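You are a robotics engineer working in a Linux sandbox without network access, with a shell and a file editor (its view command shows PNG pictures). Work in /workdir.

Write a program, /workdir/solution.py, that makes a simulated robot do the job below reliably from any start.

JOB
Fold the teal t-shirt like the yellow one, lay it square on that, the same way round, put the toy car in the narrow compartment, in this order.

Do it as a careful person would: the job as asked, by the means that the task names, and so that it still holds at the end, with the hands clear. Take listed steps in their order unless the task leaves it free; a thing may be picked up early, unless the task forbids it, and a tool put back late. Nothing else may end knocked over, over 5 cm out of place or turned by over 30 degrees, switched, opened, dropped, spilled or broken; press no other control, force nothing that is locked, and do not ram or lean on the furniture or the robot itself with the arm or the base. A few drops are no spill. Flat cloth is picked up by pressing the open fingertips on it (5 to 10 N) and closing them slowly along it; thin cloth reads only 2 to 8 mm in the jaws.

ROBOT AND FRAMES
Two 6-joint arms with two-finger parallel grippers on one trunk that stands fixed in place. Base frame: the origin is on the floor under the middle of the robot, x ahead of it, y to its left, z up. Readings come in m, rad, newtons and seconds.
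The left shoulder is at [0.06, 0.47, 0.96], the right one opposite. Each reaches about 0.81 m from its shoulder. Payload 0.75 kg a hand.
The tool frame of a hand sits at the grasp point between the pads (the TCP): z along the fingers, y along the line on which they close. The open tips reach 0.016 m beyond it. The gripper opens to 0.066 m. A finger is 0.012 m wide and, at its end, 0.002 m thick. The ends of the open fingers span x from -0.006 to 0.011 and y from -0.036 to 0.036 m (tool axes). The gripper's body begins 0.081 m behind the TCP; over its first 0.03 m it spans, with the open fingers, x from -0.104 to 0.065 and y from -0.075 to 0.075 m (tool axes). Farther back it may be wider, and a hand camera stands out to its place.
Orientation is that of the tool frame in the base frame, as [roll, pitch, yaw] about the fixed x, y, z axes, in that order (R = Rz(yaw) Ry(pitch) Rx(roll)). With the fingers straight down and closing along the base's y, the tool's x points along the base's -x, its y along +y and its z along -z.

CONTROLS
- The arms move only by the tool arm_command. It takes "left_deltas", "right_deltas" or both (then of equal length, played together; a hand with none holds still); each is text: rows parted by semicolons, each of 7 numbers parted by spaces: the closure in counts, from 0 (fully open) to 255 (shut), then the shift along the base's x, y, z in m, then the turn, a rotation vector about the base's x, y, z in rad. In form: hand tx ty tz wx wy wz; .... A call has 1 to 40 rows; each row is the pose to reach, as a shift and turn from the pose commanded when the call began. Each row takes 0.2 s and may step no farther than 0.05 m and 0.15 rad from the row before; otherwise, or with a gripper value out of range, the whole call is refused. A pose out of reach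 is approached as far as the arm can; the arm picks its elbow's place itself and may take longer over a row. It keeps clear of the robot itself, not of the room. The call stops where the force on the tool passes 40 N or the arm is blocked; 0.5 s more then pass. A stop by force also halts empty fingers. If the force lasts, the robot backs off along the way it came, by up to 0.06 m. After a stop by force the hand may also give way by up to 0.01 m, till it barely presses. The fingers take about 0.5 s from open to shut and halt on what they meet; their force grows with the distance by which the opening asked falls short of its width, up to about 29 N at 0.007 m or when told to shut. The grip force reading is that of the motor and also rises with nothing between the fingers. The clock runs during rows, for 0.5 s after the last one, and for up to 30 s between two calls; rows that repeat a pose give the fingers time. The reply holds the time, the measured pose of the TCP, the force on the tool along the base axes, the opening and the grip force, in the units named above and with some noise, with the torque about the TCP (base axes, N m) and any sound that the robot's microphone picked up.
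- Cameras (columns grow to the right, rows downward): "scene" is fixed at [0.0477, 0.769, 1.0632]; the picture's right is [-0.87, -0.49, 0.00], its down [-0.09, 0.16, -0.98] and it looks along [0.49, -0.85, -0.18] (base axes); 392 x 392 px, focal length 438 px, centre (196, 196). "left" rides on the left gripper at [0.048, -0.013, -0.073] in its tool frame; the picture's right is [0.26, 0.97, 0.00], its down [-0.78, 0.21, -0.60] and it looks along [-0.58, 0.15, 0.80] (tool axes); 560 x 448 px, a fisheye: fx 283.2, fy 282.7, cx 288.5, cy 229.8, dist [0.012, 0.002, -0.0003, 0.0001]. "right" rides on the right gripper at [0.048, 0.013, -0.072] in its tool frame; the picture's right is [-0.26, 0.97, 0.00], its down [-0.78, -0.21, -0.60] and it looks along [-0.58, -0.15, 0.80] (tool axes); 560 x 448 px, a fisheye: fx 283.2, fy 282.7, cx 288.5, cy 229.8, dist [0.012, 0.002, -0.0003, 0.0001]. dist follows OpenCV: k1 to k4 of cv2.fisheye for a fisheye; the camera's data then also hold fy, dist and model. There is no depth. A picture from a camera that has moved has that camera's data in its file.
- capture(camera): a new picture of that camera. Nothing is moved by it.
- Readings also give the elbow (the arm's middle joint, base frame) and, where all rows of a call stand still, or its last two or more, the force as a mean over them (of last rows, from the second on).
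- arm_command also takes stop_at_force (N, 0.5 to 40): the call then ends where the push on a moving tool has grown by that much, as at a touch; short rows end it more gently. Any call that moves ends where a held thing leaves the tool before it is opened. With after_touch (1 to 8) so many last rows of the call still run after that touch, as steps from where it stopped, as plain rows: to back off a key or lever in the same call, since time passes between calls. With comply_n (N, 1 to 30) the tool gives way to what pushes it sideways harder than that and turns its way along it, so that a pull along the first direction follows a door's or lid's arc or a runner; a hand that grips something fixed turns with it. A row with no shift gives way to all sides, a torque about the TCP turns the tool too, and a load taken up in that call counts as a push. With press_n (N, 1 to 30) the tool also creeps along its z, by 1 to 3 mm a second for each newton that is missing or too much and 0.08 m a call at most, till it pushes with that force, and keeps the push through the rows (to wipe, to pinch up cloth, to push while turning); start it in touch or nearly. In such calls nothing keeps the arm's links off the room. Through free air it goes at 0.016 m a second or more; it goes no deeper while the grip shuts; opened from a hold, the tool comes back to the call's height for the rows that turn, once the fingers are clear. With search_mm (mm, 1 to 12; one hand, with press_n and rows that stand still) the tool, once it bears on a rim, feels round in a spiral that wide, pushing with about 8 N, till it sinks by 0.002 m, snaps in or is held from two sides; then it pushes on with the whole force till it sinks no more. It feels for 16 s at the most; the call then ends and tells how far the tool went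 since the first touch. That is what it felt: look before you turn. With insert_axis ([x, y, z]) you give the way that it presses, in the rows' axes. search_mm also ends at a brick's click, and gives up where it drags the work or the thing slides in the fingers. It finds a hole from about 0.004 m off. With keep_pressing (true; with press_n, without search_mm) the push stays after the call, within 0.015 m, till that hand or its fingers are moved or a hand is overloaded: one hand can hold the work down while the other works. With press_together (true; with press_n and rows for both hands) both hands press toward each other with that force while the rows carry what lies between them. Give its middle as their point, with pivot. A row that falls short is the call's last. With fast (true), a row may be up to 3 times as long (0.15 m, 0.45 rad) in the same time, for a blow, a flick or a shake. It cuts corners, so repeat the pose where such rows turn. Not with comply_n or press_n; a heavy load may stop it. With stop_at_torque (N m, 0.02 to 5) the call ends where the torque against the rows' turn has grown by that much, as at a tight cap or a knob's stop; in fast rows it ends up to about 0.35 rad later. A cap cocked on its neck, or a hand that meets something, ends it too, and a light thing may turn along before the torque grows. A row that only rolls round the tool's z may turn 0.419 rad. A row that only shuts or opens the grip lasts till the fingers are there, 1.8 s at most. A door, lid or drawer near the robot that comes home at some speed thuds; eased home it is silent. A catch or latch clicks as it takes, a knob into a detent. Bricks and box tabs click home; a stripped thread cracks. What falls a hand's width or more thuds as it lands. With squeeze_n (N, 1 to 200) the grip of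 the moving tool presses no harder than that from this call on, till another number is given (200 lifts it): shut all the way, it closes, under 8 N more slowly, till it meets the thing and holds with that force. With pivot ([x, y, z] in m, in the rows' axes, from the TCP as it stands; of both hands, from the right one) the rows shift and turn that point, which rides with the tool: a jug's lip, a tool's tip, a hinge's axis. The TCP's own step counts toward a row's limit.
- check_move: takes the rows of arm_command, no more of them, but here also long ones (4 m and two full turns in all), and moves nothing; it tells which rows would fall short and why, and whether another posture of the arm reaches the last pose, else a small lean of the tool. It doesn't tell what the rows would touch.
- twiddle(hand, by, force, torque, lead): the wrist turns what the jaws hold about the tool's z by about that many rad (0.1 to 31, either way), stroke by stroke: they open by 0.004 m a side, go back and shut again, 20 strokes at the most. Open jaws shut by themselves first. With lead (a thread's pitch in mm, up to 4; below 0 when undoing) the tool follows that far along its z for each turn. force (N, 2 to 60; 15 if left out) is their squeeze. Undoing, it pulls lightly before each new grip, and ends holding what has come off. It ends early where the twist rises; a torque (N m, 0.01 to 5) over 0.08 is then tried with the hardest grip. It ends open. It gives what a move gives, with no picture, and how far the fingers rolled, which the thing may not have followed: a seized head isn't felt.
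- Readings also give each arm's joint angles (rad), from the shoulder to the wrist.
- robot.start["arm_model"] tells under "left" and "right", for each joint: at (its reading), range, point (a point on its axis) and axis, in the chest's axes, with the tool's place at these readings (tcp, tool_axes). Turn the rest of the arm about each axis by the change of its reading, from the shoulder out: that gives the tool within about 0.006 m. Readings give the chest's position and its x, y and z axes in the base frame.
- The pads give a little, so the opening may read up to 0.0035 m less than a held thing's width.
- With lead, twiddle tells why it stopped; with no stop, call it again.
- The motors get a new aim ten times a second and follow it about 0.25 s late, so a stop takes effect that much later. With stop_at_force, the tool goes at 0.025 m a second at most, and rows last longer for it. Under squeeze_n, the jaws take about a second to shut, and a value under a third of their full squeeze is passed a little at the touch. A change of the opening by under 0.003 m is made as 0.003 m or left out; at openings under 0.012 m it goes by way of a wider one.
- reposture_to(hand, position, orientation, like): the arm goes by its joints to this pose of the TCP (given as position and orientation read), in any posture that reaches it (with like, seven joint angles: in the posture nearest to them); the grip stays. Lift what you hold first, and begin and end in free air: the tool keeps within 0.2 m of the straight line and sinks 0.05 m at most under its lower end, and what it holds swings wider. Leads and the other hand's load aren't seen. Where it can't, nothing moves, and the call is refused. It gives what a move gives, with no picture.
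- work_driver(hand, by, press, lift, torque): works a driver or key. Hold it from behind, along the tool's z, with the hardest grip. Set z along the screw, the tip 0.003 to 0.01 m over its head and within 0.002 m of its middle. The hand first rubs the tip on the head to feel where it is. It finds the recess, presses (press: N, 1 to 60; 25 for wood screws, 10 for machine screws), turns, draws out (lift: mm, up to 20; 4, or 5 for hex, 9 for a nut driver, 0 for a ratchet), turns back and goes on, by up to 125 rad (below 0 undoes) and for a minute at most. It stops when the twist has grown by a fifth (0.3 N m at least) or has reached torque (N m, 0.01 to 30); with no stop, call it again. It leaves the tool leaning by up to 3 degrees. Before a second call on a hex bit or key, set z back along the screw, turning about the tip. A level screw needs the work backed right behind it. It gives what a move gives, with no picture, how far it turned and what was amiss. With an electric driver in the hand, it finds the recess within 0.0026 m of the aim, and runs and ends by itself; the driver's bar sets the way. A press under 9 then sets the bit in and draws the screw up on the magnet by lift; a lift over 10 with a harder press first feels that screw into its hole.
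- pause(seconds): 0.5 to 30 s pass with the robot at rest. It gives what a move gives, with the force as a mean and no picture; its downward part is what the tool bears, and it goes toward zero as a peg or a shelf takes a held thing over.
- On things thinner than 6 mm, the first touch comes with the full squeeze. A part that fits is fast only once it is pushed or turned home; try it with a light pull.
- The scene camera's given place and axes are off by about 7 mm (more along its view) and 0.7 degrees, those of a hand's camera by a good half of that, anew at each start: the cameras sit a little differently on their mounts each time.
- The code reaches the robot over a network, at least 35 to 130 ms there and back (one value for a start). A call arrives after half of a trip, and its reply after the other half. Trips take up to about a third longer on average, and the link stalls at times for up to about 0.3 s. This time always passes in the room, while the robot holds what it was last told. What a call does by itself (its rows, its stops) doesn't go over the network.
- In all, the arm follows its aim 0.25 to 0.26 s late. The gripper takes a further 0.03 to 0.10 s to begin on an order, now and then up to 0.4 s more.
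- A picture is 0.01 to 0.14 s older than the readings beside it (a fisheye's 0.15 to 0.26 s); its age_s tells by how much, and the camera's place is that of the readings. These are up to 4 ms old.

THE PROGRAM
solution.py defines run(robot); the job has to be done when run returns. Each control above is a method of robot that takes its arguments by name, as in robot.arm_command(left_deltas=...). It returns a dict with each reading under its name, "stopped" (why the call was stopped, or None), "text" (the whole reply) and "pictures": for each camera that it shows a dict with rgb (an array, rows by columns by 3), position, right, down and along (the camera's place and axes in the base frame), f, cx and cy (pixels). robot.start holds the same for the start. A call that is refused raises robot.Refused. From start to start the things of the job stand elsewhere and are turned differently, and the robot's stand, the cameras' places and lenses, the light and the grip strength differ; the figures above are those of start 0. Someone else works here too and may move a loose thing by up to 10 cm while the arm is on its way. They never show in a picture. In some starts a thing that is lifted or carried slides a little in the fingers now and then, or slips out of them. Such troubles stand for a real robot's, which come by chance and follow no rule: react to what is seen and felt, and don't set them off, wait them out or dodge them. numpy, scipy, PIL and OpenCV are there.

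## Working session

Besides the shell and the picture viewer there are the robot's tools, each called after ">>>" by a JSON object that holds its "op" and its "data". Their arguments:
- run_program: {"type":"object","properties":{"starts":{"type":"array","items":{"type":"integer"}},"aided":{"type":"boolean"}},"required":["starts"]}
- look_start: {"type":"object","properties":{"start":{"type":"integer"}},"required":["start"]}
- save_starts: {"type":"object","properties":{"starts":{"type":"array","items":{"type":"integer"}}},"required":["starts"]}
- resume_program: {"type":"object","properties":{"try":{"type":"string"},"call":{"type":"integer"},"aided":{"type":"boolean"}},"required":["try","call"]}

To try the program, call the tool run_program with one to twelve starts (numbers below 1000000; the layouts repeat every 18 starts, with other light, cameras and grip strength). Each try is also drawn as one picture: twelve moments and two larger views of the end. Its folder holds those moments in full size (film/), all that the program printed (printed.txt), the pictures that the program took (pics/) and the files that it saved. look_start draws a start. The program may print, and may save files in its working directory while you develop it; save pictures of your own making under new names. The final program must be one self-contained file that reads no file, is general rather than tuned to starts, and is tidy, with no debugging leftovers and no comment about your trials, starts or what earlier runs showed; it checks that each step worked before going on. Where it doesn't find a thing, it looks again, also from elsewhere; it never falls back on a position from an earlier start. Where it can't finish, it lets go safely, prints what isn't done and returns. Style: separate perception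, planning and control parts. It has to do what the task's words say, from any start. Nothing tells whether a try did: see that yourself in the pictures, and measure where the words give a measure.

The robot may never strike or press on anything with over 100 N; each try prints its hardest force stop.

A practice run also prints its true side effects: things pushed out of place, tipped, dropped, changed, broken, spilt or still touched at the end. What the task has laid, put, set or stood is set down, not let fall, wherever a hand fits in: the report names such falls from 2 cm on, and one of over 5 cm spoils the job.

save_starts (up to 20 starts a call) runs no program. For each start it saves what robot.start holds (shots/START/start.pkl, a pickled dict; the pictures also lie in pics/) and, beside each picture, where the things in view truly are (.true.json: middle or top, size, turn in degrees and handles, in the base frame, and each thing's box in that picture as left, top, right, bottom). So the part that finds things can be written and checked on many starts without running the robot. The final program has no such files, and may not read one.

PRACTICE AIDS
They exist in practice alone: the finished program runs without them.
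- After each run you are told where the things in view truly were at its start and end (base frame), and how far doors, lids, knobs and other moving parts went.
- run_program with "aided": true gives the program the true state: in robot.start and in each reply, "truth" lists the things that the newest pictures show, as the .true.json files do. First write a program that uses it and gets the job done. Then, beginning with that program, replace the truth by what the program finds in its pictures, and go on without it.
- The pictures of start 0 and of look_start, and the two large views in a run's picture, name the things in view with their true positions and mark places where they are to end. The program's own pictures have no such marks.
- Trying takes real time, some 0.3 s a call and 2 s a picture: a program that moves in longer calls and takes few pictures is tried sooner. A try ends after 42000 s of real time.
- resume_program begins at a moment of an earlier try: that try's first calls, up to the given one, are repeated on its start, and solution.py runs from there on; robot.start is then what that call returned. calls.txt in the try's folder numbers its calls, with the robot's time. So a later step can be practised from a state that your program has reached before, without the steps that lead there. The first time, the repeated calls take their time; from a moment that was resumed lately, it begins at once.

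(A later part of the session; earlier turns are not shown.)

```bash
cd /workdir; cat src/c_planning.py
```

```text
# =====================================================================================
# Planning: poses
# =====================================================================================

HAND_HULL = np.array([(0.065, 0.0, -0.09), (0.0, 0.06, -0.06), (0.0, -0.06, -0.06), (-0.115, 0.0, -0.125),
                      *itertools.product((-0.022, 0.022), (-0.075, 0.075), (-0.097, -0.115))])
CAMERA_PLACE, CLEAR_SIGHT = np.array([0.048, 0.0, -0.089]), np.array([-0.22, 0.0, 1.0])     # in the tool's axes
GOOD_MARGIN = 0.15
NEAREST_X = 0.265       # the hands keep this far from the trunk
SIDES = {"left": 1, "right": -1}
PARKED = {"left": Pose(np.array([0.33, 0.42, 1.05]), tool_axes(0.0)),
          "right": Pose(np.array([0.3, -0.25, 1.0]), tool_axes(rad(30)))}
REST = {h: Pose(np.array([0.36, 0.3 * side, 1.08]), FINGERS_DOWN) for h, side in SIDES.items()}


def raised(pose, height):
    return Pose(pose.tip + UP * height, pose.R)


def backed(pose, distance):
    return Pose(pose.tip - pose.R[:, 2] * distance, pose.R)


def yaw_of(pose):
    return heading(-perp(pose.R[:2, 1]))


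def nearer_way_round(yaw, direction):
    """The yaw or its opposite, whichever is nearer to the direction."""
    return direction + wrap(2 * (yaw - direction)) / 2


def reaching(arm, tip, yaw, toward=None, least=0.0):
    """The pose at `tip` that leans least, toward the arm's bearing unless told otherwise."""
    tip = np.asarray(tip, float)
    toward = arm.bearing(tip) if toward is None else toward
    most = 50 + 400 * np.clip(tip[2] - TABLE_Z - 0.04, 0, 0.15)
    poses = [Pose(tip, tool_axes(yaw, lean, toward)) for lean in np.arange(least, rad(most), rad(2))]
    return max(poses, key=lambda pose: min(arm.margin(pose), GOOD_MARGIN))


def sidelong(arm, tip, yaw, toward, lean=rad(40)):
    """A pose that leans this way, or as nearly so as the arm's reach allows."""
    sense = np.sign(wrap(arm.bearing(tip) - toward))
    poses = [Pose(tip, tool_axes(yaw, lean + min(swing / 2, rad(9)), toward + sense * swing))
             for swing in rad(np.arange(0, 50, 2))]
    return max(poses, key=lambda pose: min(arm.margin(pose), 0.1))


def pinching(arm, place, yaw, height=0.0):
    """The pose for a pinch: it leans only so that both fingertips stay level."""
    toward = nearer_way_round(yaw, arm.bearing(place))
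    R = reaching(arm, above(place, height - 0.012), yaw, toward).R
    return Pose(above(place, height) + 0.006 * np.clip(R[2, 0] / 0.15, -1, 1) * R[:, 0], R)


def scooping(arm, edge, inward, yaw, depth, height, opening):
    """A pose leaning over an edge, its lower fingertip at that depth within the edge and that height."""
    R = sidelong(arm, above(edge + along(inward) * 0.04, 0.015), yaw, nearer_way_round(yaw + np.pi / 2, inward)).R
    return Pose(above(edge + along(inward) * depth, height) + R[:, 1] * np.sign(R[2, 1]) * opening / 2, R)


def viewing(arm, target, height, yaw):
    """A pose whose camera sees the target from that height, clear of the fingers."""
    poses = []
    for lean in rad(sorted(range(-20, 50, 2), key=abs)):
        R = tool_axes(yaw, lean, arm.bearing(target))
        sight = R @ CLEAR_SIGHT
        poses.append(Pose(above(target, 0.0) + sight * height / sight[2] - R @ CAMERA_PLACE, R))
    return max(poses, key=lambda pose: min(arm.margin(pose), GOOD_MARGIN, arm.radius(pose.tip) - 0.1,
                                           GOOD_MARGIN + pose.tip[0] - NEAREST_X))


def survey_poses(shift):
    """Poses of both hands whose pictures, taken together, show the table from many sides."""
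    plan = [((0.36, 0.30, 1.12), 0, 0, 0), ((0.44, 0.42, 1.05), 60, 0, 0), ((0.42, 0.38, 1.0), 20, 25, -90),
            ((0.40, 0.25, 1.0), -20, 25, 90), ((0.34, 0.2, 0.92), -10, 0, 0), ((0.42, 0.26, 1.10), -80, 0, 0),
            ((0.56, 0.25, 1.08), -150, 22, -25), ((0.52, 0.22, 1.05), -30, 15, -25)]
    return [{h: Pose((np.array(tip) + shift) * [1, side, 1], tool_axes(rad(yaw * side), rad(lean), rad(toward * side)))
             for h, side in SIDES.items()} for tip, yaw, lean, toward in plan]


# =====================================================================================
# Planning: unfolding and folding
# =====================================================================================

Bench = namedtuple("Bench", "near right left")      # the part of the table where the shirt is folded
STRIP_WIDTH, STRIP_LENGTH, PACKET_SIZE = 0.161, 0.385, np.array([0.194, 0.177])
HANGING_END_Z, HANGING_LENGTH = 0.93, 0.41


def bench_on(table):
    return Bench(table.near, min(-0.05, table.left - 0.39), table.left)


def ways_through(arms, legs, yaws):
    """Poses for both hands; a leg gives each hand's x, y, height and, unless it is the usual one, yaw."""
    return {h: [reaching(arms[h], above(leg[i][:2], leg[i][2]), (*leg[i], yaws[i])[3]) for leg in legs]
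            for i, h in enumerate(HANDS)}


def corner_to_lift(arm, shirt, bench, attempt):
    """The corner to lift the shirt by: a sleeve's tip if one is known, else near and sharp corners in turn."""
    def usable(corner):
        return (arm.margin(raised(corner_pinch(arm, corner, 0.012), -0.015)) > 0.05
                and corner.place[0] > bench.near + 0.005 and bench.right - 0.03 < corner.place[1] < bench.left)

    corners = sorted(filter(usable, shirt.corners()), key=lambda c: arm.radius(c.place) + (c.sharpness < rad(60)))
    choice = [tip for tip in open_sleeve_tips(shirt) if usable(tip)] + corners
    return choice[attempt % len(choice)] if choice else None


def corner_pinch(arm, corner, depth):
    place = corner.place + depth * corner.inward
    return pinching(arm, place, nearer_way_round(heading(corner.inward), arm.bearing(place)))


def hanging_place(bench):
    return np.array([max(bench.near + 0.14, 0.42), bench.right + 0.17])


def hoisting(arm, start, bench):
    place = hanging_place(bench)
    return [raised(start, 0.04),
            reaching(arm, np.append((start.tip[:2] + place) / 2, 1.1), arm.bearing(place), least=rad(30)),
            reaching(arm, np.append(place, HANGING_END_Z + HANGING_LENGTH), arm.bearing(place), least=rad(60))]


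def round_the_hanging_end(arm, bench):
    """Three poses on an arc round the hanging shirt's end, looking at it."""
    place = hanging_place(bench)
    ways = arm.bearing(place) + rad([45, 0, -40])
    return [Pose(np.append(place + [0, -0.03] - along(way) * 0.18, HANGING_END_Z + 0.04), tool_axes(way, rad(lean)))
            for way, lean in zip(ways, (65, 42, 65))]


def taking_the_end(arm, bench, end):
    """A nearly level approach to the hanging end."""
    poses = [Pose(end, tool_axes(arm.bearing(hanging_place(bench)) - rad(35), rad(lean))) for lean in (78, 70, 62, 54)]
    return max(([backed(pose, distance) for distance in (0.06, 0.02, -0.008)] for pose in poses),
               key=lambda way: min(0.05, *map(arm.margin, way)))


def diagonal_lay(arms, bench, span):
    """Stretch the shirt between the hands, then lay it down while drawing it toward the robot."""
    x, y = np.clip(bench.near + 0.015, 0.27, 0.35), min(bench.right + 0.05, bench.left - 0.41)
    start = hanging_place(bench)[0] + 0.03
    legs = [((start, y + 0.33, 0.5), (start, y + 0.03, 0.26))]
    legs += [((x + ahead, y + span - 0.02, height), (x + ahead, y, height))
             for ahead, height in ((0.23, 0.335), (0.275, 0.305), (0.195, 0.215), (0.035, 0.06), (0.0, 0.02))]
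    return ways_through(arms, legs, rad([-45, 60]))


def setting_down(arm, start, bench):
    """A way that lays cloth, held by one hand, down on the bench."""
    if start.tip[2] < TABLE_Z + 0.04:
        return [Pose(np.maximum(start.tip, [bench.near + 0.02, -1.0, 0.0]), start.R)]
    place = hanging_place(bench)
    out = along(arm.bearing(place))
    legs = [((2 * start.tip[:2] + place) / 3, 0.38), (place, 0.42), (place + 0.05 * out, 0.27), (place - 0.1 * out, 0.03)]
    return [reaching(arm, above(*leg), arm.bearing(place)) for leg in legs]


def shoulder_pinch(arm, shirt, lie, depth):
    """A pinch on the shoulder, beside the collar, where the first fold is to run."""
    points = lie.pattern(shirt.outline)
    top = points[np.abs(points[:, 0] - 0.105) < 0.004, 1].max()
    return pinching(arm, lie.table((0.105, top - depth)), lie.angle)


def curtain_lay(arms, bench, held):
    """Lift the shirt by a shoulder and a hem corner and lay it out flat, the held side folded over.

    Gives both hands' ways, and the right hand's further way that turns the hem corner over."""
    left, right = held["left"].tip, held["right"].tip
    x, y, span = max(bench.near + 0.04, 0.29), bench.right + 0.012, dist(left[:2], right[:2])
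    far, yaws = min(x + 0.44, 0.795), (0.0, rad(65))
    yaw = yaw_of(held["left"])
    legs = [((left[0] - 0.01, left[1], 0.05, yaw), (right[0] + 0.005, right[1] + 0.003, 0.04)),
            ((x + 0.2, y + span - 0.02, 0.26, yaw / 2), (x + 0.08, y, 0.24))]
    for x_left, up_left, x_right, up_right in (
            (far - 0.16, 0.375, far - 0.24, 0.36), (far, 0.345, far - 0.10, 0.32), (x + 0.36, 0.29, x + 0.31, 0.26),
            (x + 0.28, 0.245, x + 0.255, 0.21), (x + 0.15, 0.14, x + 0.13, 0.125),
            (x + 0.02, 0.035, x - 0.005, 0.045), (x, 0.018, x - 0.03, 0.025)):
        apart = np.sqrt(span ** 2 - (x_left - x_right) ** 2 - (up_left - up_right) ** 2)
        legs.append(((x_left, y + apart, up_left), (x_right, y, up_right)))
    turning = [reaching(arms["right"], above((x + ahead, y), height), yaws[1])
               for ahead, height in ((-0.025, 0.042), (0.0, 0.046), (0.02, 0.034), (0.032, 0.017))]
    return ways_through(arms, legs, yaws), turning


def hem_pinch(arm, corner, depth):
    return pinching(arm, corner.place + depth * corner.inward, heading(corner.inward) - np.pi / 2)


def sleeve_pinch(arm, shirt, lie, depth):
    """A pinch on the sleeve's upper edge near its tip, with the wrist wound up for turning it over."""
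    outward = unit(lie.table(SLEEVE_TIP) - lie.table(SHOULDER))
    place = shirt.nearest(lie.table(SLEEVE_TIP) - 0.03 * outward) - depth * perp(outward)
    return pinching(arm, place, min(heading(outward) + np.pi, arm.bearing(place) + rad(160)))


def side_fold(arms, lie, held, crease):
    """Fold the open side over at the crease; the left hand rolls so that the sleeve turns over with it."""
    left, right = (lie.pattern(held[h].tip) for h in HANDS)
    sleeve, hem = left[0] - crease, max(right[0] - crease, 0.043)
    yaws = [yaw_of(held[h]) % (2 * np.pi) for h in HANDS]
    ways = {h: [] for h in HANDS}
    for out, up, up_hem, rolled in ((0.97, 0.2, 0.015, 0.0), (0.6, 0.65, 0.035, 0.25), (0.05, 0.98, 0.048, 0.5),
                                    (-0.4, 0.88, 0.045, 0.75), (-0.75, 0.55, 0.033, 0.95), (-0.97, 0.2, 0.018, 1.0)):
        yaw = yaws[0] + rolled * (lie.angle + rad(30) - yaws[0])
        tip = above(lie.table((crease + out * sleeve, left[1])), up * sleeve)
        ways["left"].append(sidelong(arms["left"], tip, yaw, lie.angle - np.pi / 2, rad(35)) if rolled
                            else Pose(tip, held["left"].R))
        tip = above(lie.table((right[0] - hem + out * hem, right[1])), up_hem)
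        ways["right"].append(reaching(arms["right"], tip, yaws[1]))
    return ways


def strip_swing(arm, bench, strip):
    """Draw the strip round by its hem end, on an arc, till the collar points to the robot."""
    radius, start, end = 0.205, strip.yaw - np.pi, rad(-10)
    first = strip.at((0.085 - strip.size[0] / 2 + radius, 0))
    last = np.array([min(bench.near + 0.311, 0.655), 0.12]) - radius * along(end)
    poses = []
    for share in np.linspace(0, 1, 9):
        angle, pivot = start + share * (end - start), first + min(share / 0.375, 1) * (last - first)
        poses.append(pinching(arm, pivot + radius * along(angle), angle, 0.005))
    return poses


PACKET_Y = 0.125
FLIP_HOLD, CARRY_HOLD = 0.085, 0.072    # how far from the collar the hands hold for the last fold, and for carrying
CARRY_SPAN = 0.11                       # fingertips this close together get the narrower lower half, too
SQUARELY = {"left": 0.0, "right": 0.0}
ASLANT = {"left": rad(10), "right": rad(-30)}       # yaws that keep the hands' bodies away from the box


def side_scoops(block, edges, slants):
    """For each hand its edge, the heading that leads in from there, and its yaw."""
    return {h: (edge, block.yaw - side * np.pi / 2, block.yaw + slants[h])
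            for (h, side), edge in zip(SIDES.items(), edges)}


def collar_flip(arms, bench, strip, held):
    """Draw the strip back, then roll its collar half over the hem half, low, so that the sides stay folded."""
    left, right = (held[h].tip[:2] for h in HANDS)
    start = strip._replace(centre=(left + right) / 2)
    back = strip._replace(centre=np.array([max(bench.near - 0.085, NEAREST_X), PACKET_Y]), yaw=0.0)
    half, end = dist(left, right) / 2 + 0.011, 2 * (PACKET_SIZE[0] - FLIP_HOLD)
    legs = [(start, 0.0, 0.02, 0), (back, 0.015, 0.025, 0), (back, 0.0, 0.06, 45), (back, 0.01, 0.075, 85),
            (back, 0.05, 0.085, 120), (back, end - 0.01, 0.085, 135), (back, end, 0.055, 146),
            (back, end - 0.003, 0.03, 150)]
    return abreast(arms, half, legs, SQUARELY)


def abreast(arms, half, legs, slants):
    """Ways for hands that hold both sides; a leg gives a block, how far ahead in it, the height and the roll."""
    return {h: [sidelong(arms[h], above(block.at((ahead, side * half)), height),
                         block.yaw + slants[h] + side * rad(roll), block.yaw + slants[h] - side * np.pi / 2)
                for block, ahead, height, roll in legs] for h, side in SIDES.items()}


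def carrying(arms, packet, held, pile):
    """Carry the packet onto the pile; its hanging fold is drawn over the divider, which pulls it straight."""
    left, right = (held[h].tip[:2] for h in HANDS)
    hold, top = packet.local((left + right) / 2), pile.top - TABLE_Z
    start, end = packet._replace(centre=packet.at(hold)), pile._replace(centre=pile.at(hold))
    legs = [(start, 0.0, 0.04, 0), (start, -0.025, 0.11, -10), (start, -0.03, 0.19, -15), (end, -0.09, 0.19, -15),
            (end, -0.08, top + 0.1, -15), (end, -0.04, top + 0.068, -15), (end, -0.003, top + 0.046, -12),
            (end, 0.018, top + 0.034, -5), (end, 0.015, top + 0.024, 0)]
    return abreast(arms, dist(left, right) / 2 + 0.003, legs, ASLANT)


def fetching_pinch(arm, shirt, box, floor_at):
    """A pinch on a stray shirt: well within its outline, near the arm and clear of the box's walls."""
    plan = Plan(TABLE_Z, shirt.outline.min(0) - 0.01, shirt.outline.max(0) + 0.01)
    depth = ndimage.distance_transform_edt(plan.filled(shirt.outline)) * plan.cell
    places = plan.points[..., :2]
    worth = (np.minimum(np.minimum(depth, 0.04), np.abs(box.distance(places)) - 0.02)
             - 0.1 * np.maximum(arm.radius(places), 0.45))
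    place = places[np.unravel_index(np.argmax(np.where(depth > 0, worth, -1)), worth.shape)]
    return pinching(arm, place, arm.bearing(place), floor_at(place))


# =====================================================================================
# Planning: the box and the car
# =====================================================================================

def wall_grip(arm, box, height, twist=0.0):
    """A pose astride the box's end wall."""
    return reaching(arm, above(box.at((-box.size[0] / 2, 0)), height), box.yaw + twist + np.pi / 2)


def wall_twist(box, place):
    """The wall gives in the grip, so a box that is turned on the spot needs the hand to turn farther."""
    on_the_spot = dist(box.centre, place.centre) < 0.04
    return np.clip(2 * wrap(place.yaw - box.yaw), -rad(5), rad(5)) * on_the_spot


def scooping_hull(arm, scoop):
    """The points of a scooping hand that come lower than the box's rim."""
    poses = [scooping(arm, *scoop, depth, 0.0, FULL_OPENING) for depth in (-0.016, 0.02)]
    points = np.concatenate([pose.tip + HAND_HULL @ pose.R.T for pose in poses])
    return points[points[:, 2] < TABLE_Z + BOX_HEIGHT + 0.005]


def box_for_laying(arms, bench, room, box, pile, scoops):
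    """Where the box must stand for both hands to reach the pile, with room to take up the packet."""
    hand = scooping_hull(arms["right"], scoops["right"])

    def worth(place):
        left_side, end_wall = pile.carried(box, place).at((0.045, 0.07)), place.at((-box.size[0] / 2, 0))
        return min(0.735 - arms["left"].radius(left_side), place.distance(hand).min() - 0.005,
                   room.at(place.outline()).min() + 0.005, end_wall[0] - NEAREST_X + 0.025,
                   place.centre[0] - bench.near - 0.045)

    best = max((box._replace(centre=np.array([x, y]), yaw=yaw) for yaw in rad([5, 10, 15, 20])
                for x in np.arange(0.39, 0.47, 0.005) for y in np.arange(-0.26, -0.18, 0.005)), key=worth)
    return box if worth(box) > min(worth(best) - 0.01, 0.0) else best


def box_off_the_bench(bench, box):
    """Where the box leaves the bench free: where it stands, if it does so there."""
    outline = box.outline()
    if outline[outline[:, 0] < bench.near + 0.36, 1].max(initial=-1.0) < bench.right - 0.07:
        return box
    return box._replace(centre=np.array([max(box.centre[0], bench.near + 0.3), bench.right - 0.08 - box.size[1] / 2]),
                        yaw=0.0)


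def passing(*stops):
    """The blocks that the box fills on its way from stop to stop."""
    return [a._replace(centre=a.centre + share * (b.centre - a.centre), yaw=a.yaw + share * wrap(b.yaw - a.yaw))
            for a, b in zip(stops, stops[1:]) for share in np.linspace(0, 1, 6)]


def folding_space(bench):
    return Block(np.array([bench.near + 0.25, (bench.left + bench.right - 0.04) / 2]), 0.0,
                 np.array([0.6, bench.left - bench.right + 0.04]), TABLE_Z)


def scooping_space(arms, packet, scoops):
    """The packet, and the space that the hands need beside it."""
    return [packet] + [block_around(np.r_[scooping_hull(arms[h], scoops[h])[:, :2], [scoops[h][0]]], TABLE_Z)
                       for h in HANDS]


def free_place(bench, room, needed, car, cost):
    """The car at a roomy place off the blocks that are needed; `cost` ranks equally roomy places."""
    def clearance(places):
        return np.min([block.distance(places) for block in needed]
                      + [room.at(places) - 0.012, places[:, 0] - bench.near, bench.left - places[:, 1] - 0.02], 0)

    places = room.plan.points[..., :2].reshape(-1, 2)
    place = places[np.argmax(np.minimum(clearance(places), 0.06) - cost(places))]
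    return max((car._replace(centre=place, yaw=yaw) for yaw in rad([90, 120, 60, 30, 150, 0])),
               key=lambda parked: min(clearance(parked.outline()).min(), 0.03))


def parking_place(arms, bench, room, needed, car):
    """Where the car can wait: near it and, if may be, within the right hand's reach."""
    def cost(places):
        left, right = (np.abs(arms[h].radius(places) - 0.39) < 0.17 for h in HANDS)
        return 0.02 * np.linalg.norm(places - car.centre, axis=1) + np.where(right, 0, np.where(left, 0.015, 1))

    return free_place(bench, room, needed, car, cost)


def handover_place(arms, bench, room, needed, car):
    """Where one hand can leave the car for the other; only the left one may have to lean there."""
    left, right = (arms[h].radius for h in HANDS)
    car = free_place(bench, room, needed, car, lambda places: 0.4 * np.maximum(left(places) - 0.05, right(places)))
    return car._replace(yaw=arms["left"].bearing(car.centre))


CAR_GRIP = 0.015        # the fingertips' height over the car's underside
CAR_CLEARANCE, CAR_REACH = 0.015, 0.66


def car_grip(arm, car):
    """A pose astride the middle of the car's body."""
    return reaching(arm, np.append(car.centre, car.top - CAR_HEIGHT + CAR_GRIP),
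                    nearer_way_round(car.yaw, arm.bearing(car.centre) + rad(20)))


def car_set_down(arm, car, width):
    """Where to let go of the car; fingers that hold it by its wheels fit only into the compartment's top."""
    in_the_box = car.top > TABLE_Z + CAR_HEIGHT + COMPARTMENT_FLOOR / 2
    return raised(car_grip(arm, car), max((width - 0.031) * in_the_box, -0.002))


def car_way(arm, obstacles, car, goal):
    """Carry the car low, and lift it only over what stands in its way."""
    start, end = car_grip(arm, car), car_grip(arm, goal)
    poses = [between(start, end, share) for share in np.linspace(0, 1, 31)]
    low = min(start.tip[2], end.tip[2])
    heights = np.array([max([low] + [block.top + CAR_GRIP for block in obstacles if block.distance(pose.tip) < 0.045])
                        for pose in poses])
    over = np.nonzero(heights > low)[0]
    first, last = (max(over[0] - 1, 0), min(over[-1] + 1, 30)) if len(over) else (0, 30)
    legs = [(0, heights[0]), (first, heights[0]), (first, heights.max()), (last, heights.max()), (last, heights[-1]),
            (30, heights[-1])]
    return [Pose(np.append(poses[i].tip[:2], z + CAR_CLEARANCE), poses[i].R) for i, z in dict.fromkeys(legs)]
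```

```bash
cd /workdir; cat src/e_task.py
```

```text
# =====================================================================================
# The job
# =====================================================================================

MOST_STEPS = 40
VIEWPOINTS = ((-25, 0.0, -0.05), (20, 0.0, 0.04), (-55, 0.05, -0.12), (0, 0.12, 0.08), (-10, -0.08, 0.0))
FOLDING, LAYING, STOWING = "fold the t-shirt", "lay it on the yellow one", "put the car in the compartment"


class Job:
    """The steps of the job. Each looks first, checks what the last one left, and names the next."""

    def __init__(self, robot):
        self.robot = robot
        self.hands = Hands(robot)
        self.arms = self.hands.arms
        self.undone = [FOLDING, LAYING, STOWING]
        self.bench = self.room = self.box = self.pile = self.compartment = self.car = self.heap = None
        self.home = None            # where the box stood when it was first moved
        self.shirt_place = self.collar = None
        self.way_back = None        # how to put back a held thing other than the shirt
        self.surveys = self.failed_liftings = self.foldings = 0

    def work(self, step, most=MOST_STEPS):
        for _ in range(most):
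            try:
                if self.hands.adrift:
                    self.hands.rest()
                step = step()
            except (Failure, ValueError, self.robot.Refused) as trouble:
                print(f"Trouble in {step.__name__}: {trouble}")
                self.let_go()
            if step is None:
                return

    # ---------------------------------------------------------------- looking

    def views_of(self, place, height):
        """Ever more pictures of a place, from several sides."""
        hand = "left" if place[1] > self.bench.right else "right"
        views, side = [], SIDES[hand]
        self.hands.make_room_for(hand)
        for yaw, ahead, across in VIEWPOINTS:
            pose = viewing(self.arms[hand], place + [ahead, across * side], height, rad(yaw) * side)
            self.hands.travel(FULL_OPENING, **{hand: pose})
            views += self.hands.look(hand)
            yield views

    def look_at_shirt(self, level=0.004, height=0.45, enough=None):
        """Find the shirt; looks on till all of it is seen, or as much as is `enough`."""
        shirt = None
        for views in self.views_of(self.shirt_place, height):
            shirt = find_shirt(views, level)
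            if shirt and (enough(shirt) if enough else shirt.whole and len(views) > 1):
                break
        if shirt is None:
            self.shirt_place = self.box.centre if self.shirt_place[1] > 0 else hanging_place(self.bench)
            raise Failure("the teal shirt is not seen")
        self.heap = shirt.block(0.0)._replace(top=TABLE_Z + 2 * PACKET_HEIGHT)
        self.shirt_place = self.heap.centre
        return shirt

    def look_at_box(self):
        """Find the box again, and with it what it holds; gives the pictures."""
        for views in self.views_of(self.box.centre, 0.42):
            box = find_box(views, self.pile) if len(views) > 1 else None
            if box and dist(box.size, self.box.size) < 0.015:
                self.box_is_at(box._replace(size=self.box.size))
                return views
        raise Failure("the box is not seen")

    def box_is_at(self, box):
        self.pile, self.compartment = self.pile.carried(self.box, box), self.compartment.carried(self.box, box)
        self.box = box

    def floor_at(self, place):
        """The height of what a thing at this place would rest on."""
        if self.box.distance(place) > 0:
            return 0.0
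        if self.compartment.distance(place) < 0.003:
            return COMPARTMENT_FLOOR
        return PILE_HEIGHT + PACKET_HEIGHT * (LAYING not in self.undone)

    def car_in(self, views):
        """The car in these pictures, on the table or in the box."""
        for floor in (0.0, COMPARTMENT_FLOOR, self.floor_at(self.pile.centre)):
            car = find_car(views, floor)
            if car and self.floor_at(car.centre) == floor:
                return car
        return None

    def look_at_car(self):
        """Find the car where it was last, else anywhere on the table."""
        places = [np.array([self.bench.near + ahead, y]) for ahead in (0.15, 0.42) for y in (-0.4, -0.1, 0.2)]
        for place in [self.car.centre] + places:
            for views in itertools.islice(self.views_of(place, 0.33), 2):
                car = self.car_in(views[-1:])
                if car:
                    self.car = car
                    return
        raise Failure("the car is not seen")

    # ---------------------------------------------------------------- getting ready

    def survey(self):
        hands, views = self.hands, []
        shift = np.array([(0.0, 0.0, 0.0), (0.03, -0.05, 0.02), (-0.02, 0.04, 0.01)])[self.surveys % 3]
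        self.surveys += 1
        for poses in survey_poses(shift):
            hands.travel(**poses)
            views += hands.look(*HANDS)
        table = calibrate(views, list(self.arms.values()))
        self.bench = bench_on(table)
        hands.aim = {h: hands.pose(h) for h in HANDS}
        self.pile, self.car = find_pile(views), find_car(views)
        self.box = self.pile and find_box(views, self.pile)
        shirt = find_shirt(views, 0.004)
        if not (self.box and self.car and shirt):
            raise Failure("not all things of the job are seen")
        self.shirt_place = shirt.block(0.0).centre
        self.compartment = find_compartment(views, self.box, self.pile)
        self.room = Room(views, table, [self.box, self.car, shirt.block(0.0)])
        return self.spread

    def make_way(self, needed):
        """Take the car off the blocks that are needed."""
        for _ in range(5):
            self.look_at_car()
            parking = parking_place(self.arms, self.bench, self.room, needed, self.car)
            if min(block.distance(self.car.outline()).min() for block in needed) > 0.016:
                return
            if dist(self.car.centre, parking.centre) < 0.012:
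                return
            self.carry_car(parking)
        raise Failure("the car stays in the way")

    # ---------------------------------------------------------------- folding

    def spread(self):
        """Lift the shirt by a sleeve, take its lowest corner, and lay it out with one side folded over."""
        hands, left = self.hands, self.arms["left"]
        self.undone = [FOLDING, LAYING, STOWING]
        shirt = self.look_at_shirt()
        if self.box.distance(shirt.outline).min() < 0 or self.shirt_place[1] < self.bench.right:
            return self.fetch
        aside = box_off_the_bench(self.bench, self.home or self.box)
        if self.box.offset(aside) > 0.03 or folding_space(self.bench).distance(self.car.outline()).min() < 0:
            self.make_way([folding_space(self.bench), *passing(self.box, aside)])
            self.move_box(aside, 0.015)
            shirt = self.look_at_shirt()
        corner = corner_to_lift(left, shirt, self.bench, self.failed_liftings // 2)
        self.failed_liftings += 1
        if corner is None:
            return self.fetch
        hands.travel(FULL_OPENING, right=round_the_hanging_end(self.arms["right"], self.bench)[0])
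        hands.pinch("left", lambda extra: corner_pinch(left, corner, 0.012 + extra), 0.03)
        self.shirt_place = np.array([self.bench.near + 0.15, self.bench.right + 0.2])
        hands.move(0.04, left=hoisting(left, hands.aim["left"], self.bench))
        span = self.take_hanging_end()
        self.failed_liftings = 0
        hands.move(**diagonal_lay(self.arms, self.bench, span))
        hands.release(["left"], 0.03)
        self.lay_out()
        return self.fold_side

    def take_hanging_end(self):
        """Take the hanging shirt's lowest end with the right hand; gives the length between the hands."""
        hands, arm = self.hands, self.arms["right"]
        arc = round_the_hanging_end(arm, self.bench)
        for higher in (-0.003, 0.008, 0.02):
            views = hands.look("right", wait=1.0)
            hands.move(0.04, 0.13, right=arc[1:])
            holder = hands.pose("left").tip
            ends = hanging_ends(views + hands.look("right"), holder)
            if ends:
                end = max(ends, key=lambda end: dist(end, holder)) + higher * UP
                hands.move(0.03, opening=0.055, right=taking_the_end(arm, self.bench, end))
                hands.set_opening(["right"], SHUT, 2)
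                if hands.holding["right"]:
                    return dist(holder, end)
            hands.move(0.04, 0.13, FULL_OPENING, right=arc[::-1])
        raise Failure("the shirt's hanging end was not caught")

    def lay_out(self):
        """Take the shoulder above the hem corner that the right hand holds, and lay the shirt on its front."""
        hands = self.hands
        shirt = self.look_at_shirt(enough=lambda shirt: shirt.star is not None)
        lie = fit_pattern(shirt, OPEN_TOP)
        if lie.fit < 0.8 or shirt.star is None or dist(lie.table(HEM_CORNER), hands.pose("right").tip[:2]) > 0.09:
            raise Failure("the shirt has not come to lie open on its back")
        hands.pinch("left", lambda extra: shoulder_pinch(self.arms["left"], shirt, lie, 0.018 + extra))
        held = hands.held()
        if not 0.27 < dist(held["left"].tip, held["right"].tip) < 0.36:
            raise Failure("the hands do not hold the ends of one side")
        ways, turning = curtain_lay(self.arms, self.bench, held)
        hands.move(0.033, **ways)
        hands.move(0.02, right=turning)
        hands.release(HANDS)
        self.shirt_place = np.array([self.bench.near + 0.15, self.bench.right + 0.18])

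    def fetch(self):
        """Bring a shirt that lies in the box or off the bench back onto the bench."""
        hand = min(HANDS, key=lambda h: self.arms[h].radius(self.shirt_place))
        shirt = self.look_at_shirt(self.floor_at(self.shirt_place) + 0.01)
        pose = fetching_pinch(self.arms[hand], shirt, self.box, self.floor_at)
        self.hands.make_room_for(hand)
        self.hands.pinch(hand, lambda extra: raised(pose, -extra), 0.04)
        self.hands.move(0.035, **{hand: setting_down(self.arms[hand], raised(pose, 0.05), self.bench)})
        self.hands.release([hand], 0.04)
        self.shirt_place = hanging_place(self.bench)
        return self.spread

    def start_again(self, fault):
        print("The shirt is folded anew:", fault)
        self.foldings += 1
        return self.spread

    def leeway(self):
        """By how much the checks on the folds are eased, so that the job does not go round for ever."""
        return 0.004 * self.foldings

    def fold_side(self):
        """Fold the side that still lies open over the back."""
        shirt = self.look_at_shirt()
        lie = fit_pattern(shirt, OPEN_SIDE)
        corner = shirt.corner_near(lie.table(HEM_CORNER))
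        folded = np.median(folded_edge(shirt, lie))
        if lie.fit < 0.85 or corner is None or shirt.star is not None or abs(folded - 0.08) > 0.025 + self.leeway():
            return self.start_again("it does not lie flat on its front with one side folded")
        self.collar = lie.angle + np.pi / 2
        self.hands.pinch("left", lambda extra: sleeve_pinch(self.arms["left"], shirt, lie, 0.013 + extra), 0.023)
        self.hands.pinch("right", lambda extra: hem_pinch(self.arms["right"], corner, 0.02 + extra), 0.03, TWO_LAYERS)
        crease = np.clip(STRIP_WIDTH - folded, 0.074, 0.086)
        self.hands.move(0.025, 0.13, **side_fold(self.arms, lie, self.hands.held(), crease))
        self.hands.release(HANDS)
        return self.fold_across

    def fold_across(self):
        """Turn the strip's collar toward the robot, then fold the collar half over the hem half."""
        shirt = self.look_at_shirt(0.008, 0.48)
        strip = shirt.block(self.collar)
        if np.abs(strip.size - (STRIP_LENGTH, STRIP_WIDTH)).max() > 0.035 + self.leeway():
            return self.start_again("its sides are not folded in")
        if abs(wrap(strip.yaw - np.pi)) > rad(25):
            self.hands.drag("left", strip_swing(self.arms["left"], self.bench, strip))
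            self.collar, self.shirt_place = np.pi, np.array([self.bench.near + 0.17, 0.13])
            return self.fold_across
        strip = strip.facing(0.0)
        self.hands.scoop(side_scoops(strip, shirt.sides(strip, FLIP_HOLD - strip.size[0] / 2), SQUARELY), 0.045)
        self.hands.move(0.025, 0.13, **collar_flip(self.arms, self.bench, strip, self.hands.held()))
        self.hands.withdraw(0.04)
        self.shirt_place = self.shirt_place - [0.06, 0.0]
        return self.lay_on_pile

    # ---------------------------------------------------------------- laying

    def lay_on_pile(self):
        """Bring the box within reach of both hands, and carry the folded shirt onto the yellow one."""
        views = self.look_at_box()
        self.pile = find_pile(views) or self.pile
        self.compartment = find_compartment(views, self.box, self.pile)
        shirt = self.look_at_shirt(0.018, 0.38)
        packet = shirt.block(0.0)
        if shirt.star is None or np.abs(packet.size - PACKET_SIZE).max() > 0.028 + self.leeway():
            return self.start_again("it has not come out in the size of the yellow one")
        self.undone = [LAYING, STOWING]
        scoops = side_scoops(packet, shirt.sides(packet, packet.size[0] / 2 - CARRY_HOLD), ASLANT)
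        place = box_for_laying(self.arms, self.bench, self.room, self.box, self.pile, scoops)
        if place is not self.box:
            self.make_way(scooping_space(self.arms, packet, scoops) + passing(self.box, place, self.home or self.box))
            self.slide_box(place)
            return self.lay_on_pile
        self.hands.scoop(scoops, 0.064, max(dist(scoops["left"][0], scoops["right"][0]) - CARRY_SPAN, 0.044) / 2)
        self.hands.move(0.02, 0.08, **carrying(self.arms, packet, self.hands.held(), self.pile))
        self.hands.withdraw(0.03)
        return self.check_pile

    def check_pile(self):
        self.look_at_box()
        self.shirt_place = self.pile.centre
        shirt = self.look_at_shirt(PILE_HEIGHT + PACKET_HEIGHT, 0.42)
        local = self.pile.local(shirt.outline)
        overhang = np.abs(np.abs([local.min(0), local.max(0)]) - PACKET_SIZE / 2).max()
        if shirt.star is None or overhang > 0.026 + self.leeway():
            return self.start_again("it does not lie square on the yellow one")
        self.undone = [STOWING]
        return self.stow_car

    # ---------------------------------------------------------------- the car and the box

    def stow_car(self):
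        """Put the box back where it stood, and the car into its narrow compartment."""
        if self.home:
            self.return_box()
        else:
            self.look_at_box()
        self.look_at_car()
        if self.compartment.distance(self.car.centre) > 0:
            self.carry_car(self.car._replace(centre=self.compartment.centre, yaw=self.compartment.yaw + np.pi / 2))
            return self.stow_car
        self.undone = []
        return None

    def carry_car(self, goal):
        """Carry the car to its goal or, if no hand reaches both, to where the other hand can take it on."""
        hands, obstacles = self.hands, [self.box, self.heap]
        able = [h for h in HANDS if self.arms[h].radius([self.car.centre, goal.centre]).max() < CAR_REACH]
        hand = min(able or HANDS, key=lambda h: self.arms[h].radius(self.car.centre))
        arm = self.arms[hand]
        goal = goal if able else handover_place(self.arms, self.bench, self.room, obstacles, self.car)
        goal = goal._replace(top=TABLE_Z + self.floor_at(goal.centre) + CAR_HEIGHT)
        hands.make_room_for(hand)
        hands.travel(FULL_OPENING, **{hand: raised(car_grip(arm, self.car), 0.11)})
        car = self.car_in(hands.look(hand))
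        if car is None or dist(car.centre, self.car.centre) > 0.02:
            raise Failure("the car is no longer where it was")
        grip = car_grip(arm, car)
        hands.move(0.02, opening=0.056, **{hand: raised(grip, 0.045)})
        hands.move(0.015, **{hand: hands.corrected(hand, grip)})
        hands.set_opening([hand], SHUT, 3)
        self.way_back = []
        if not 0.018 < hands.width[hand] < 0.045:
            raise Failure("the car was not caught")
        way = car_way(arm, obstacles, car, goal)
        self.way_back = way[-2::-1] + [grip]
        hands.move(0.022, **{hand: way})
        hands.move(0.012, **{hand: hands.corrected(hand, car_set_down(arm, goal, hands.width[hand]))})
        hands.release([hand], hands.width[hand] + 0.006)
        self.car, self.way_back = goal, None

    def return_box(self):
        self.move_box(self.home, 0.018)
        self.home = None

    def move_box(self, place, leeway):
        """Slide the box till it is seen to stand at this place."""
        for attempt in range(4):
            self.look_at_box()
            if self.box.offset(place) < leeway + 0.005 * attempt:
                return
            self.slide_box(place)
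        raise Failure("the box does not come to its place")

    def slide_box(self, place):
        """Take the box by its end wall and slide it."""
        hands, arm = self.hands, self.arms["right"]
        hands.make_room_for("right")
        hands.travel(0.03, right=wall_grip(arm, self.box, 0.17))
        hands.move(0.018, right=wall_grip(arm, self.box, 0.047))
        hands.set_opening(["right"], SHUT, 3)
        self.way_back = []
        if not hands.holding["right"]:
            raise Failure("the box's wall was not caught")
        self.home = self.home or self.box
        hands.move(0.02, 0.06, right=wall_grip(arm, place, 0.047, wall_twist(self.box, place)))
        hands.release(["right"], 0.03)
        self.way_back = None
        self.box_is_at(place)

    # ---------------------------------------------------------------- ending

    def let_go(self):
        """Set down what the hands hold, and send them to rest."""
        hands, way_back, self.way_back = self.hands, self.way_back, None
        holding = [h for h in HANDS if hands.holding[h]]
        hands.holding = {h: False for h in HANDS}
        for action in (lambda: hands.release([h for h in HANDS if h not in holding[:1]], 0.04),
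                       lambda: hands.move(**{h: setting_down(self.arms[h], hands.aim[h], self.bench)
                                             if way_back is None else way_back for h in holding[:1]}),
                       lambda: hands.release(holding[:1], 0.04, 0.14), hands.rest):
            try:
                action()
            except (Failure, self.robot.Refused) as trouble:
                print("Trouble in letting go:", trouble)

    def tidy_up(self):
        if self.home:
            self.return_box()
        self.hands.rest()


def run(robot):
    job = Job(robot)
    job.work(job.survey)
    job.work(job.tidy_up, 3)
    print("Not done: " + ", ".join(job.undone) if job.undone else "The job is done.")
```

```bash
cd /workdir; cat src/d_control.py
```

```text
# =====================================================================================
# Control: moving
# =====================================================================================

ROW_SHIFT, ROW_TURN, ROWS_PER_CALL = 0.048, 0.145, 40
SHUT, EMPTY_WIDTH, TWO_LAYERS = 0.0, 0.0007, 0.0016


def rows_needed(a, b, shift=ROW_SHIFT, turn=ROW_TURN):
    travel = max(dist(a.tip, b.tip), dist(tcp(a), tcp(b)))
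    return int(max(np.ceil(travel / shift), np.ceil(np.linalg.norm(rotvec(b.R @ a.R.T)) / turn), 1))


def tcp(pose):
    return pose.tip - TIP * pose.R[:, 2]


def row_text(origin, rows):
    lines = []
    for pose, opening in rows:
        closure = int(round(255 * np.clip(1 - opening / FULL_OPENING, 0, 1)))
        change = np.r_[tcp(pose) - tcp(origin), rotvec(pose.R @ origin.R.T)]
        lines.append(f"{closure} " + " ".join(f"{x:.5f}" for x in change))
    return "; ".join(lines)


def early_end(reply):
    """Why a call ended before its last row was done, or None."""
    return reply["stopped"] or next((line for line in reply["text"].splitlines() if "out of reach" in line), None)


def listed(ways):
    return {h: [way] if isinstance(way, Pose) else list(way) for h, way in ways.items()}


class Body:
    """Moves the hands in true coordinates, and keeps the newest readings."""

    def __init__(self, robot):
        self.robot = robot
        chest = np.array(robot.start["chest position"])
        self.arms = {h: Arm(robot.start["arm_model"][h], chest) for h in HANDS}
        self.take(robot.start)
        self.opening = {h: FULL_OPENING for h in HANDS}
        self.holding = {h: False for h in HANDS}
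        self.sent, self.aim, self.lag, self.adrift = {}, {}, {}, True
        for hand in HANDS:
            self.restart(hand)

    def take(self, reply):
        self.read, self.width = {}, {}
        for hand in HANDS:
            R = Rotation.from_euler("xyz", reply[hand + "_orientation"]).as_matrix()
            self.read[hand] = Pose(np.array(reply[hand + "_position"]) + TIP * R[:, 2], R)
            self.width[hand] = reply[hand + "_width"]

    def restart(self, hand):
        """Go on from the measured pose, which is roughly the robot's command after a stop."""
        self.sent[hand], self.aim[hand] = self.read[hand], self.pose(hand)
        self.lag[hand], self.adrift = np.zeros(6), True

    def rest(self):
        """Send both hands to their resting poses, which makes the commanded poses known exactly."""
        for hand, pose in REST.items():
            self.take(self.robot.reposture_to(
                hand=hand, position=tcp(pose).tolist(), like=np.insert(self.arms[hand].inverse(pose), 2, 0).tolist(),
                orientation=Rotation.from_matrix(pose.R).as_euler("xyz").tolist()))
            self.restart(hand)
            self.sent[hand] = pose
        self.adrift = False

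    def pose(self, hand):
        return self.arms[hand].true_pose(self.read[hand])

    def held(self):
        """Where the fingertips truly are, with the axes that they were sent to."""
        return {h: Pose(self.pose(h).tip, self.aim[h].R) for h in HANDS}

    def look(self, *hands, wait=0.5):
        """Pictures from these hands' cameras, once all has come to rest."""
        self.take(self.robot.pause(seconds=wait))
        self.check_holds()
        return [View(self.robot.capture(camera=h)["pictures"][h], self.arms[h], self.read[h]) for h in hands]

    def commands(self, hand, path):
        """The poses to command for a true path: joint errors, friction and limits are allowed for."""
        arm, lag, poses = self.arms[hand], self.lag[hand], []
        before = arm.inverse(self.aim[hand])
        for pose in path:
            q = arm.inverse(pose)
            lifting = np.array([0.004, 0.0042 * abs(arm.gravity_torque(q)[1]), 0.014, 0.004, 0.005, 0.005])
            lowering = np.array([0.004, 0.0, 0.002, 0.004, 0.003, 0.005])
            lag = np.clip(lag + 4 * (q - before), -lifting, lowering)
            command = np.clip(q - arm.joint_error(q) + lag, *(arm.limits + [0.02, -0.02]).T)
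            poses.append((arm.forward(command), lag))
            before = q
        return poses

    def play(self, paths, openings=None):
        """Run equally long true paths, one for each hand named, with one opening or one for each pose."""
        count = max(map(len, paths.values()), default=0)
        done, stops = 0, 0
        while done < count:
            commands = {h: self.commands(h, paths[h][done:]) for h in paths}
            rows, index, last = {h: [] for h in paths}, [], dict(self.sent)
            for i in range(count - done):
                parts = max(rows_needed(last[h], commands[h][i][0]) for h in paths)
                if index and len(index) + parts > ROWS_PER_CALL:
                    break
                for h in paths:
                    opening = self.opening[h] if openings is None else np.broadcast_to(openings, count)[done + i]
                    rows[h] += [(between(last[h], commands[h][i][0], (k + 1) / parts), opening) for k in range(parts)]
                    last[h] = commands[h][i][0]
                index += [i] * parts
            reply = self.robot.arm_command(**{h + "_deltas": row_text(self.sent[h], rows[h]) for h in paths})
            self.take(reply)
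            trouble = early_end(reply)
            row = re.search(r"row (\d+)", trouble or "")
            row = min(int(row[1]), len(index)) - 1 if row else -1
            for h in paths:
                self.sent[h], self.lag[h] = commands[h][index[row]]
                self.aim[h], self.opening[h] = paths[h][done + index[row]], rows[h][row][1]
                if reply["stopped"] or h in (trouble or ""):
                    self.restart(h)
            self.check_holds()
            done, stops = done + index[row] + 1, stops + bool(trouble)
            if stops > 2:
                raise Failure("an arm is held up: " + trouble)

    def check_holds(self):
        lost = [h for h in HANDS if self.holding[h] and self.width[h] < EMPTY_WIDTH]
        for hand in lost:
            self.holding[hand] = False
        if lost:
            raise Failure(f"the {' and the '.join(lost)} hand lost its hold")

    def check_reach(self, hand, pose):
        if self.arms[hand].margin(pose) < -0.05:
            raise Failure(f"the {hand} arm does not reach {np.round(pose.tip, 2)}")

    def lines(self, starts, ways, step, turn):
        """Paths along straight lines through the poses, the hands going leg by leg together."""
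        paths, at = {h: [] for h in ways}, dict(starts)
        for leg in zip(*ways.values()):
            ends = dict(zip(ways, leg))
            for h, end in ends.items():
                self.check_reach(h, end)
            count = max(rows_needed(at[h], ends[h], step, turn) for h in ways)
            for h in ways:
                paths[h] += [between(at[h], ends[h], (i + 1) / count) for i in range(count)]
            at.update(ends)
        return paths

    def move(self, step=0.028, turn=0.1, opening=None, **ways):
        """Move the hands named along straight lines through their poses."""
        self.play(self.lines(self.aim, listed(ways), step, turn), opening)

    def travel(self, opening=None, step=0.025, **ways):
        """Move the hands named to their first poses by turning each joint evenly, then on along lines."""
        ways, spans, count = listed(ways), {}, 1
        for h, (end, *_) in ways.items():
            self.check_reach(h, end)
            spans[h] = self.arms[h].inverse(self.aim[h]), self.arms[h].inverse(end)
            coarse = [self.arms[h].forward(q) for q in np.linspace(*spans[h], 7)]
            count = max(count, *(rows_needed(a, b, 0.04 / 6, 0.125 / 6) for a, b in zip(coarse, coarse[1:])))
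        onward = self.lines({h: way[0] for h, way in ways.items()}, {h: way[1:] for h, way in ways.items()}, step, 0.1)
        paths = {h: [self.arms[h].forward(q) for q in np.linspace(*spans[h], count + 1)[1:]] + onward[h] for h in ways}
        self.play(paths, opening)

    def set_opening(self, hands, opening, rows=1):
        """Open or shut the fingers where they are."""
        ramp = np.linspace(max((self.opening[h] for h in hands), default=0), opening, rows + 1)[1:]
        self.holding.update({h: False for h in hands})
        self.play({h: [raised(self.aim[h], 0.0002 * (i % 2 - 1)) for i in range(rows + 1)] for h in hands},
                  [*ramp, opening])
        self.holding.update({h: opening == SHUT and self.width[h] > EMPTY_WIDTH for h in hands})


# =====================================================================================
# Control: taking hold and letting go
# =====================================================================================

class Hands(Body):
    """The ways in which the hands take hold of things."""

    def make_room_for(self, hand):
        """Park the other hand, unless it holds something."""
        other = HANDS[1 - HANDS.index(hand)]
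        if not self.holding[other] and dist(self.aim[other].tip, PARKED[other].tip) > 0.01:
            self.travel(FULL_OPENING, **{other: PARKED[other]})

    def pressing(self, hand, pose, force):
        """The pose to aim at for the soft arm to press at `pose` with about this force."""
        return raised(pose, -force * self.arms[hand].radius(pose.tip) ** 2 / 310)

    def corrected(self, hand, pose):
        """The pose to aim at for the hand to get to `pose`, given how far it is off its aim now."""
        return Pose(pose.tip - self.pose(hand).tip + self.aim[hand].tip, pose.R)

    def pinch(self, hand, plan, opening=0.024, least=EMPTY_WIDTH):
        """Pinch up flat cloth, if may be to the `least` thickness; plan(extra) is so much farther from its edge."""
        arm = self.arms[hand]
        for extra, wanted in ((0.0, least), (0.004, least), (0.009, EMPTY_WIDTH)):
            pose = plan(extra)
            self.travel(opening + 2 * extra, **{hand: [raised(pose, 0.075 if extra else 0.12), raised(pose, 0.025)]})
            creep = np.append(along(arm.bearing(pose.tip)) * 0.02 * max(arm.radius(pose.tip) - 0.4, 0), -0.002)
            self.move(0.009, **{hand: self.pressing(hand, self.corrected(hand, Pose(pose.tip - creep, pose.R)), 7)})
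            self.set_opening([hand], SHUT, 5)
            if self.width[hand] > wanted:
                return
            self.release([hand], opening, 0.05)
        raise Failure("the cloth was not caught")

    def scoop(self, edges, opening, depth=0.022):
        """Slide the lower fingers under these edges and shut on all their layers."""
        table = {h: 0.0 for h in edges}

        def poses(*places):
            return {h: [scooping(self.arms[h], *edges[h], within, table[h] + height, width)
                        for within, height, width in places] for h in edges}

        self.travel(opening, **poses((-0.02, 0.14, opening), (-0.018, 0.03, opening)))
        self.move(0.012, **poses((-0.014, -0.005, opening)))
        table = {h: self.pose(h).tip[2] - level[0].tip[2] for h, level in poses((0.0, 0.0, opening)).items()}
        if max(table.values()) > 0.015:
            raise Failure("a hand has come down on something")
        self.move(0.01, **poses((-0.014, 0.001, opening), (depth, 0.003, opening)))
        widths = [*np.linspace(opening, SHUT, 6)[1:], SHUT, SHUT]
        self.play(poses(*((depth, 0.003 + 0.0007 * i, w) for i, w in enumerate(widths[1:] + [SHUT]))), widths)
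        self.holding.update({h: self.width[h] > EMPTY_WIDTH for h in edges})
        if not all(self.holding[h] for h in edges):
            raise Failure("the cloth's edge was not caught")

    def drag(self, hand, poses):
        """Draw cloth along under the open fingertips."""
        self.travel(FULL_OPENING, **{hand: [raised(poses[0], 0.12), raised(poses[0], 0.04)]})
        self.move(0.015, **{hand: self.pressing(hand, poses[0], 4)})
        self.move(0.02, 0.07, **{hand: [self.pressing(hand, pose, 4) for pose in poses[1:]]})
        self.move(**{hand: raised(poses[-1], 0.1)})

    def release(self, hands, opening=0.025, up=0.1):
        self.set_opening(hands, opening)
        self.move(**{h: reaching(self.arms[h], self.aim[h].tip + UP * up, yaw_of(self.aim[h]))
                     if self.arms[h].margin(raised(self.aim[h], up)) < 0.05 else raised(self.aim[h], up) for h in hands})

    def withdraw(self, opening):
        """Open both hands and draw the fingers out from under the cloth."""
        self.set_opening(HANDS, opening, 3)
        self.move(0.018, **{h: [backed(self.aim[h], 0.04), raised(backed(self.aim[h], 0.05), 0.1)] for h in HANDS})
```

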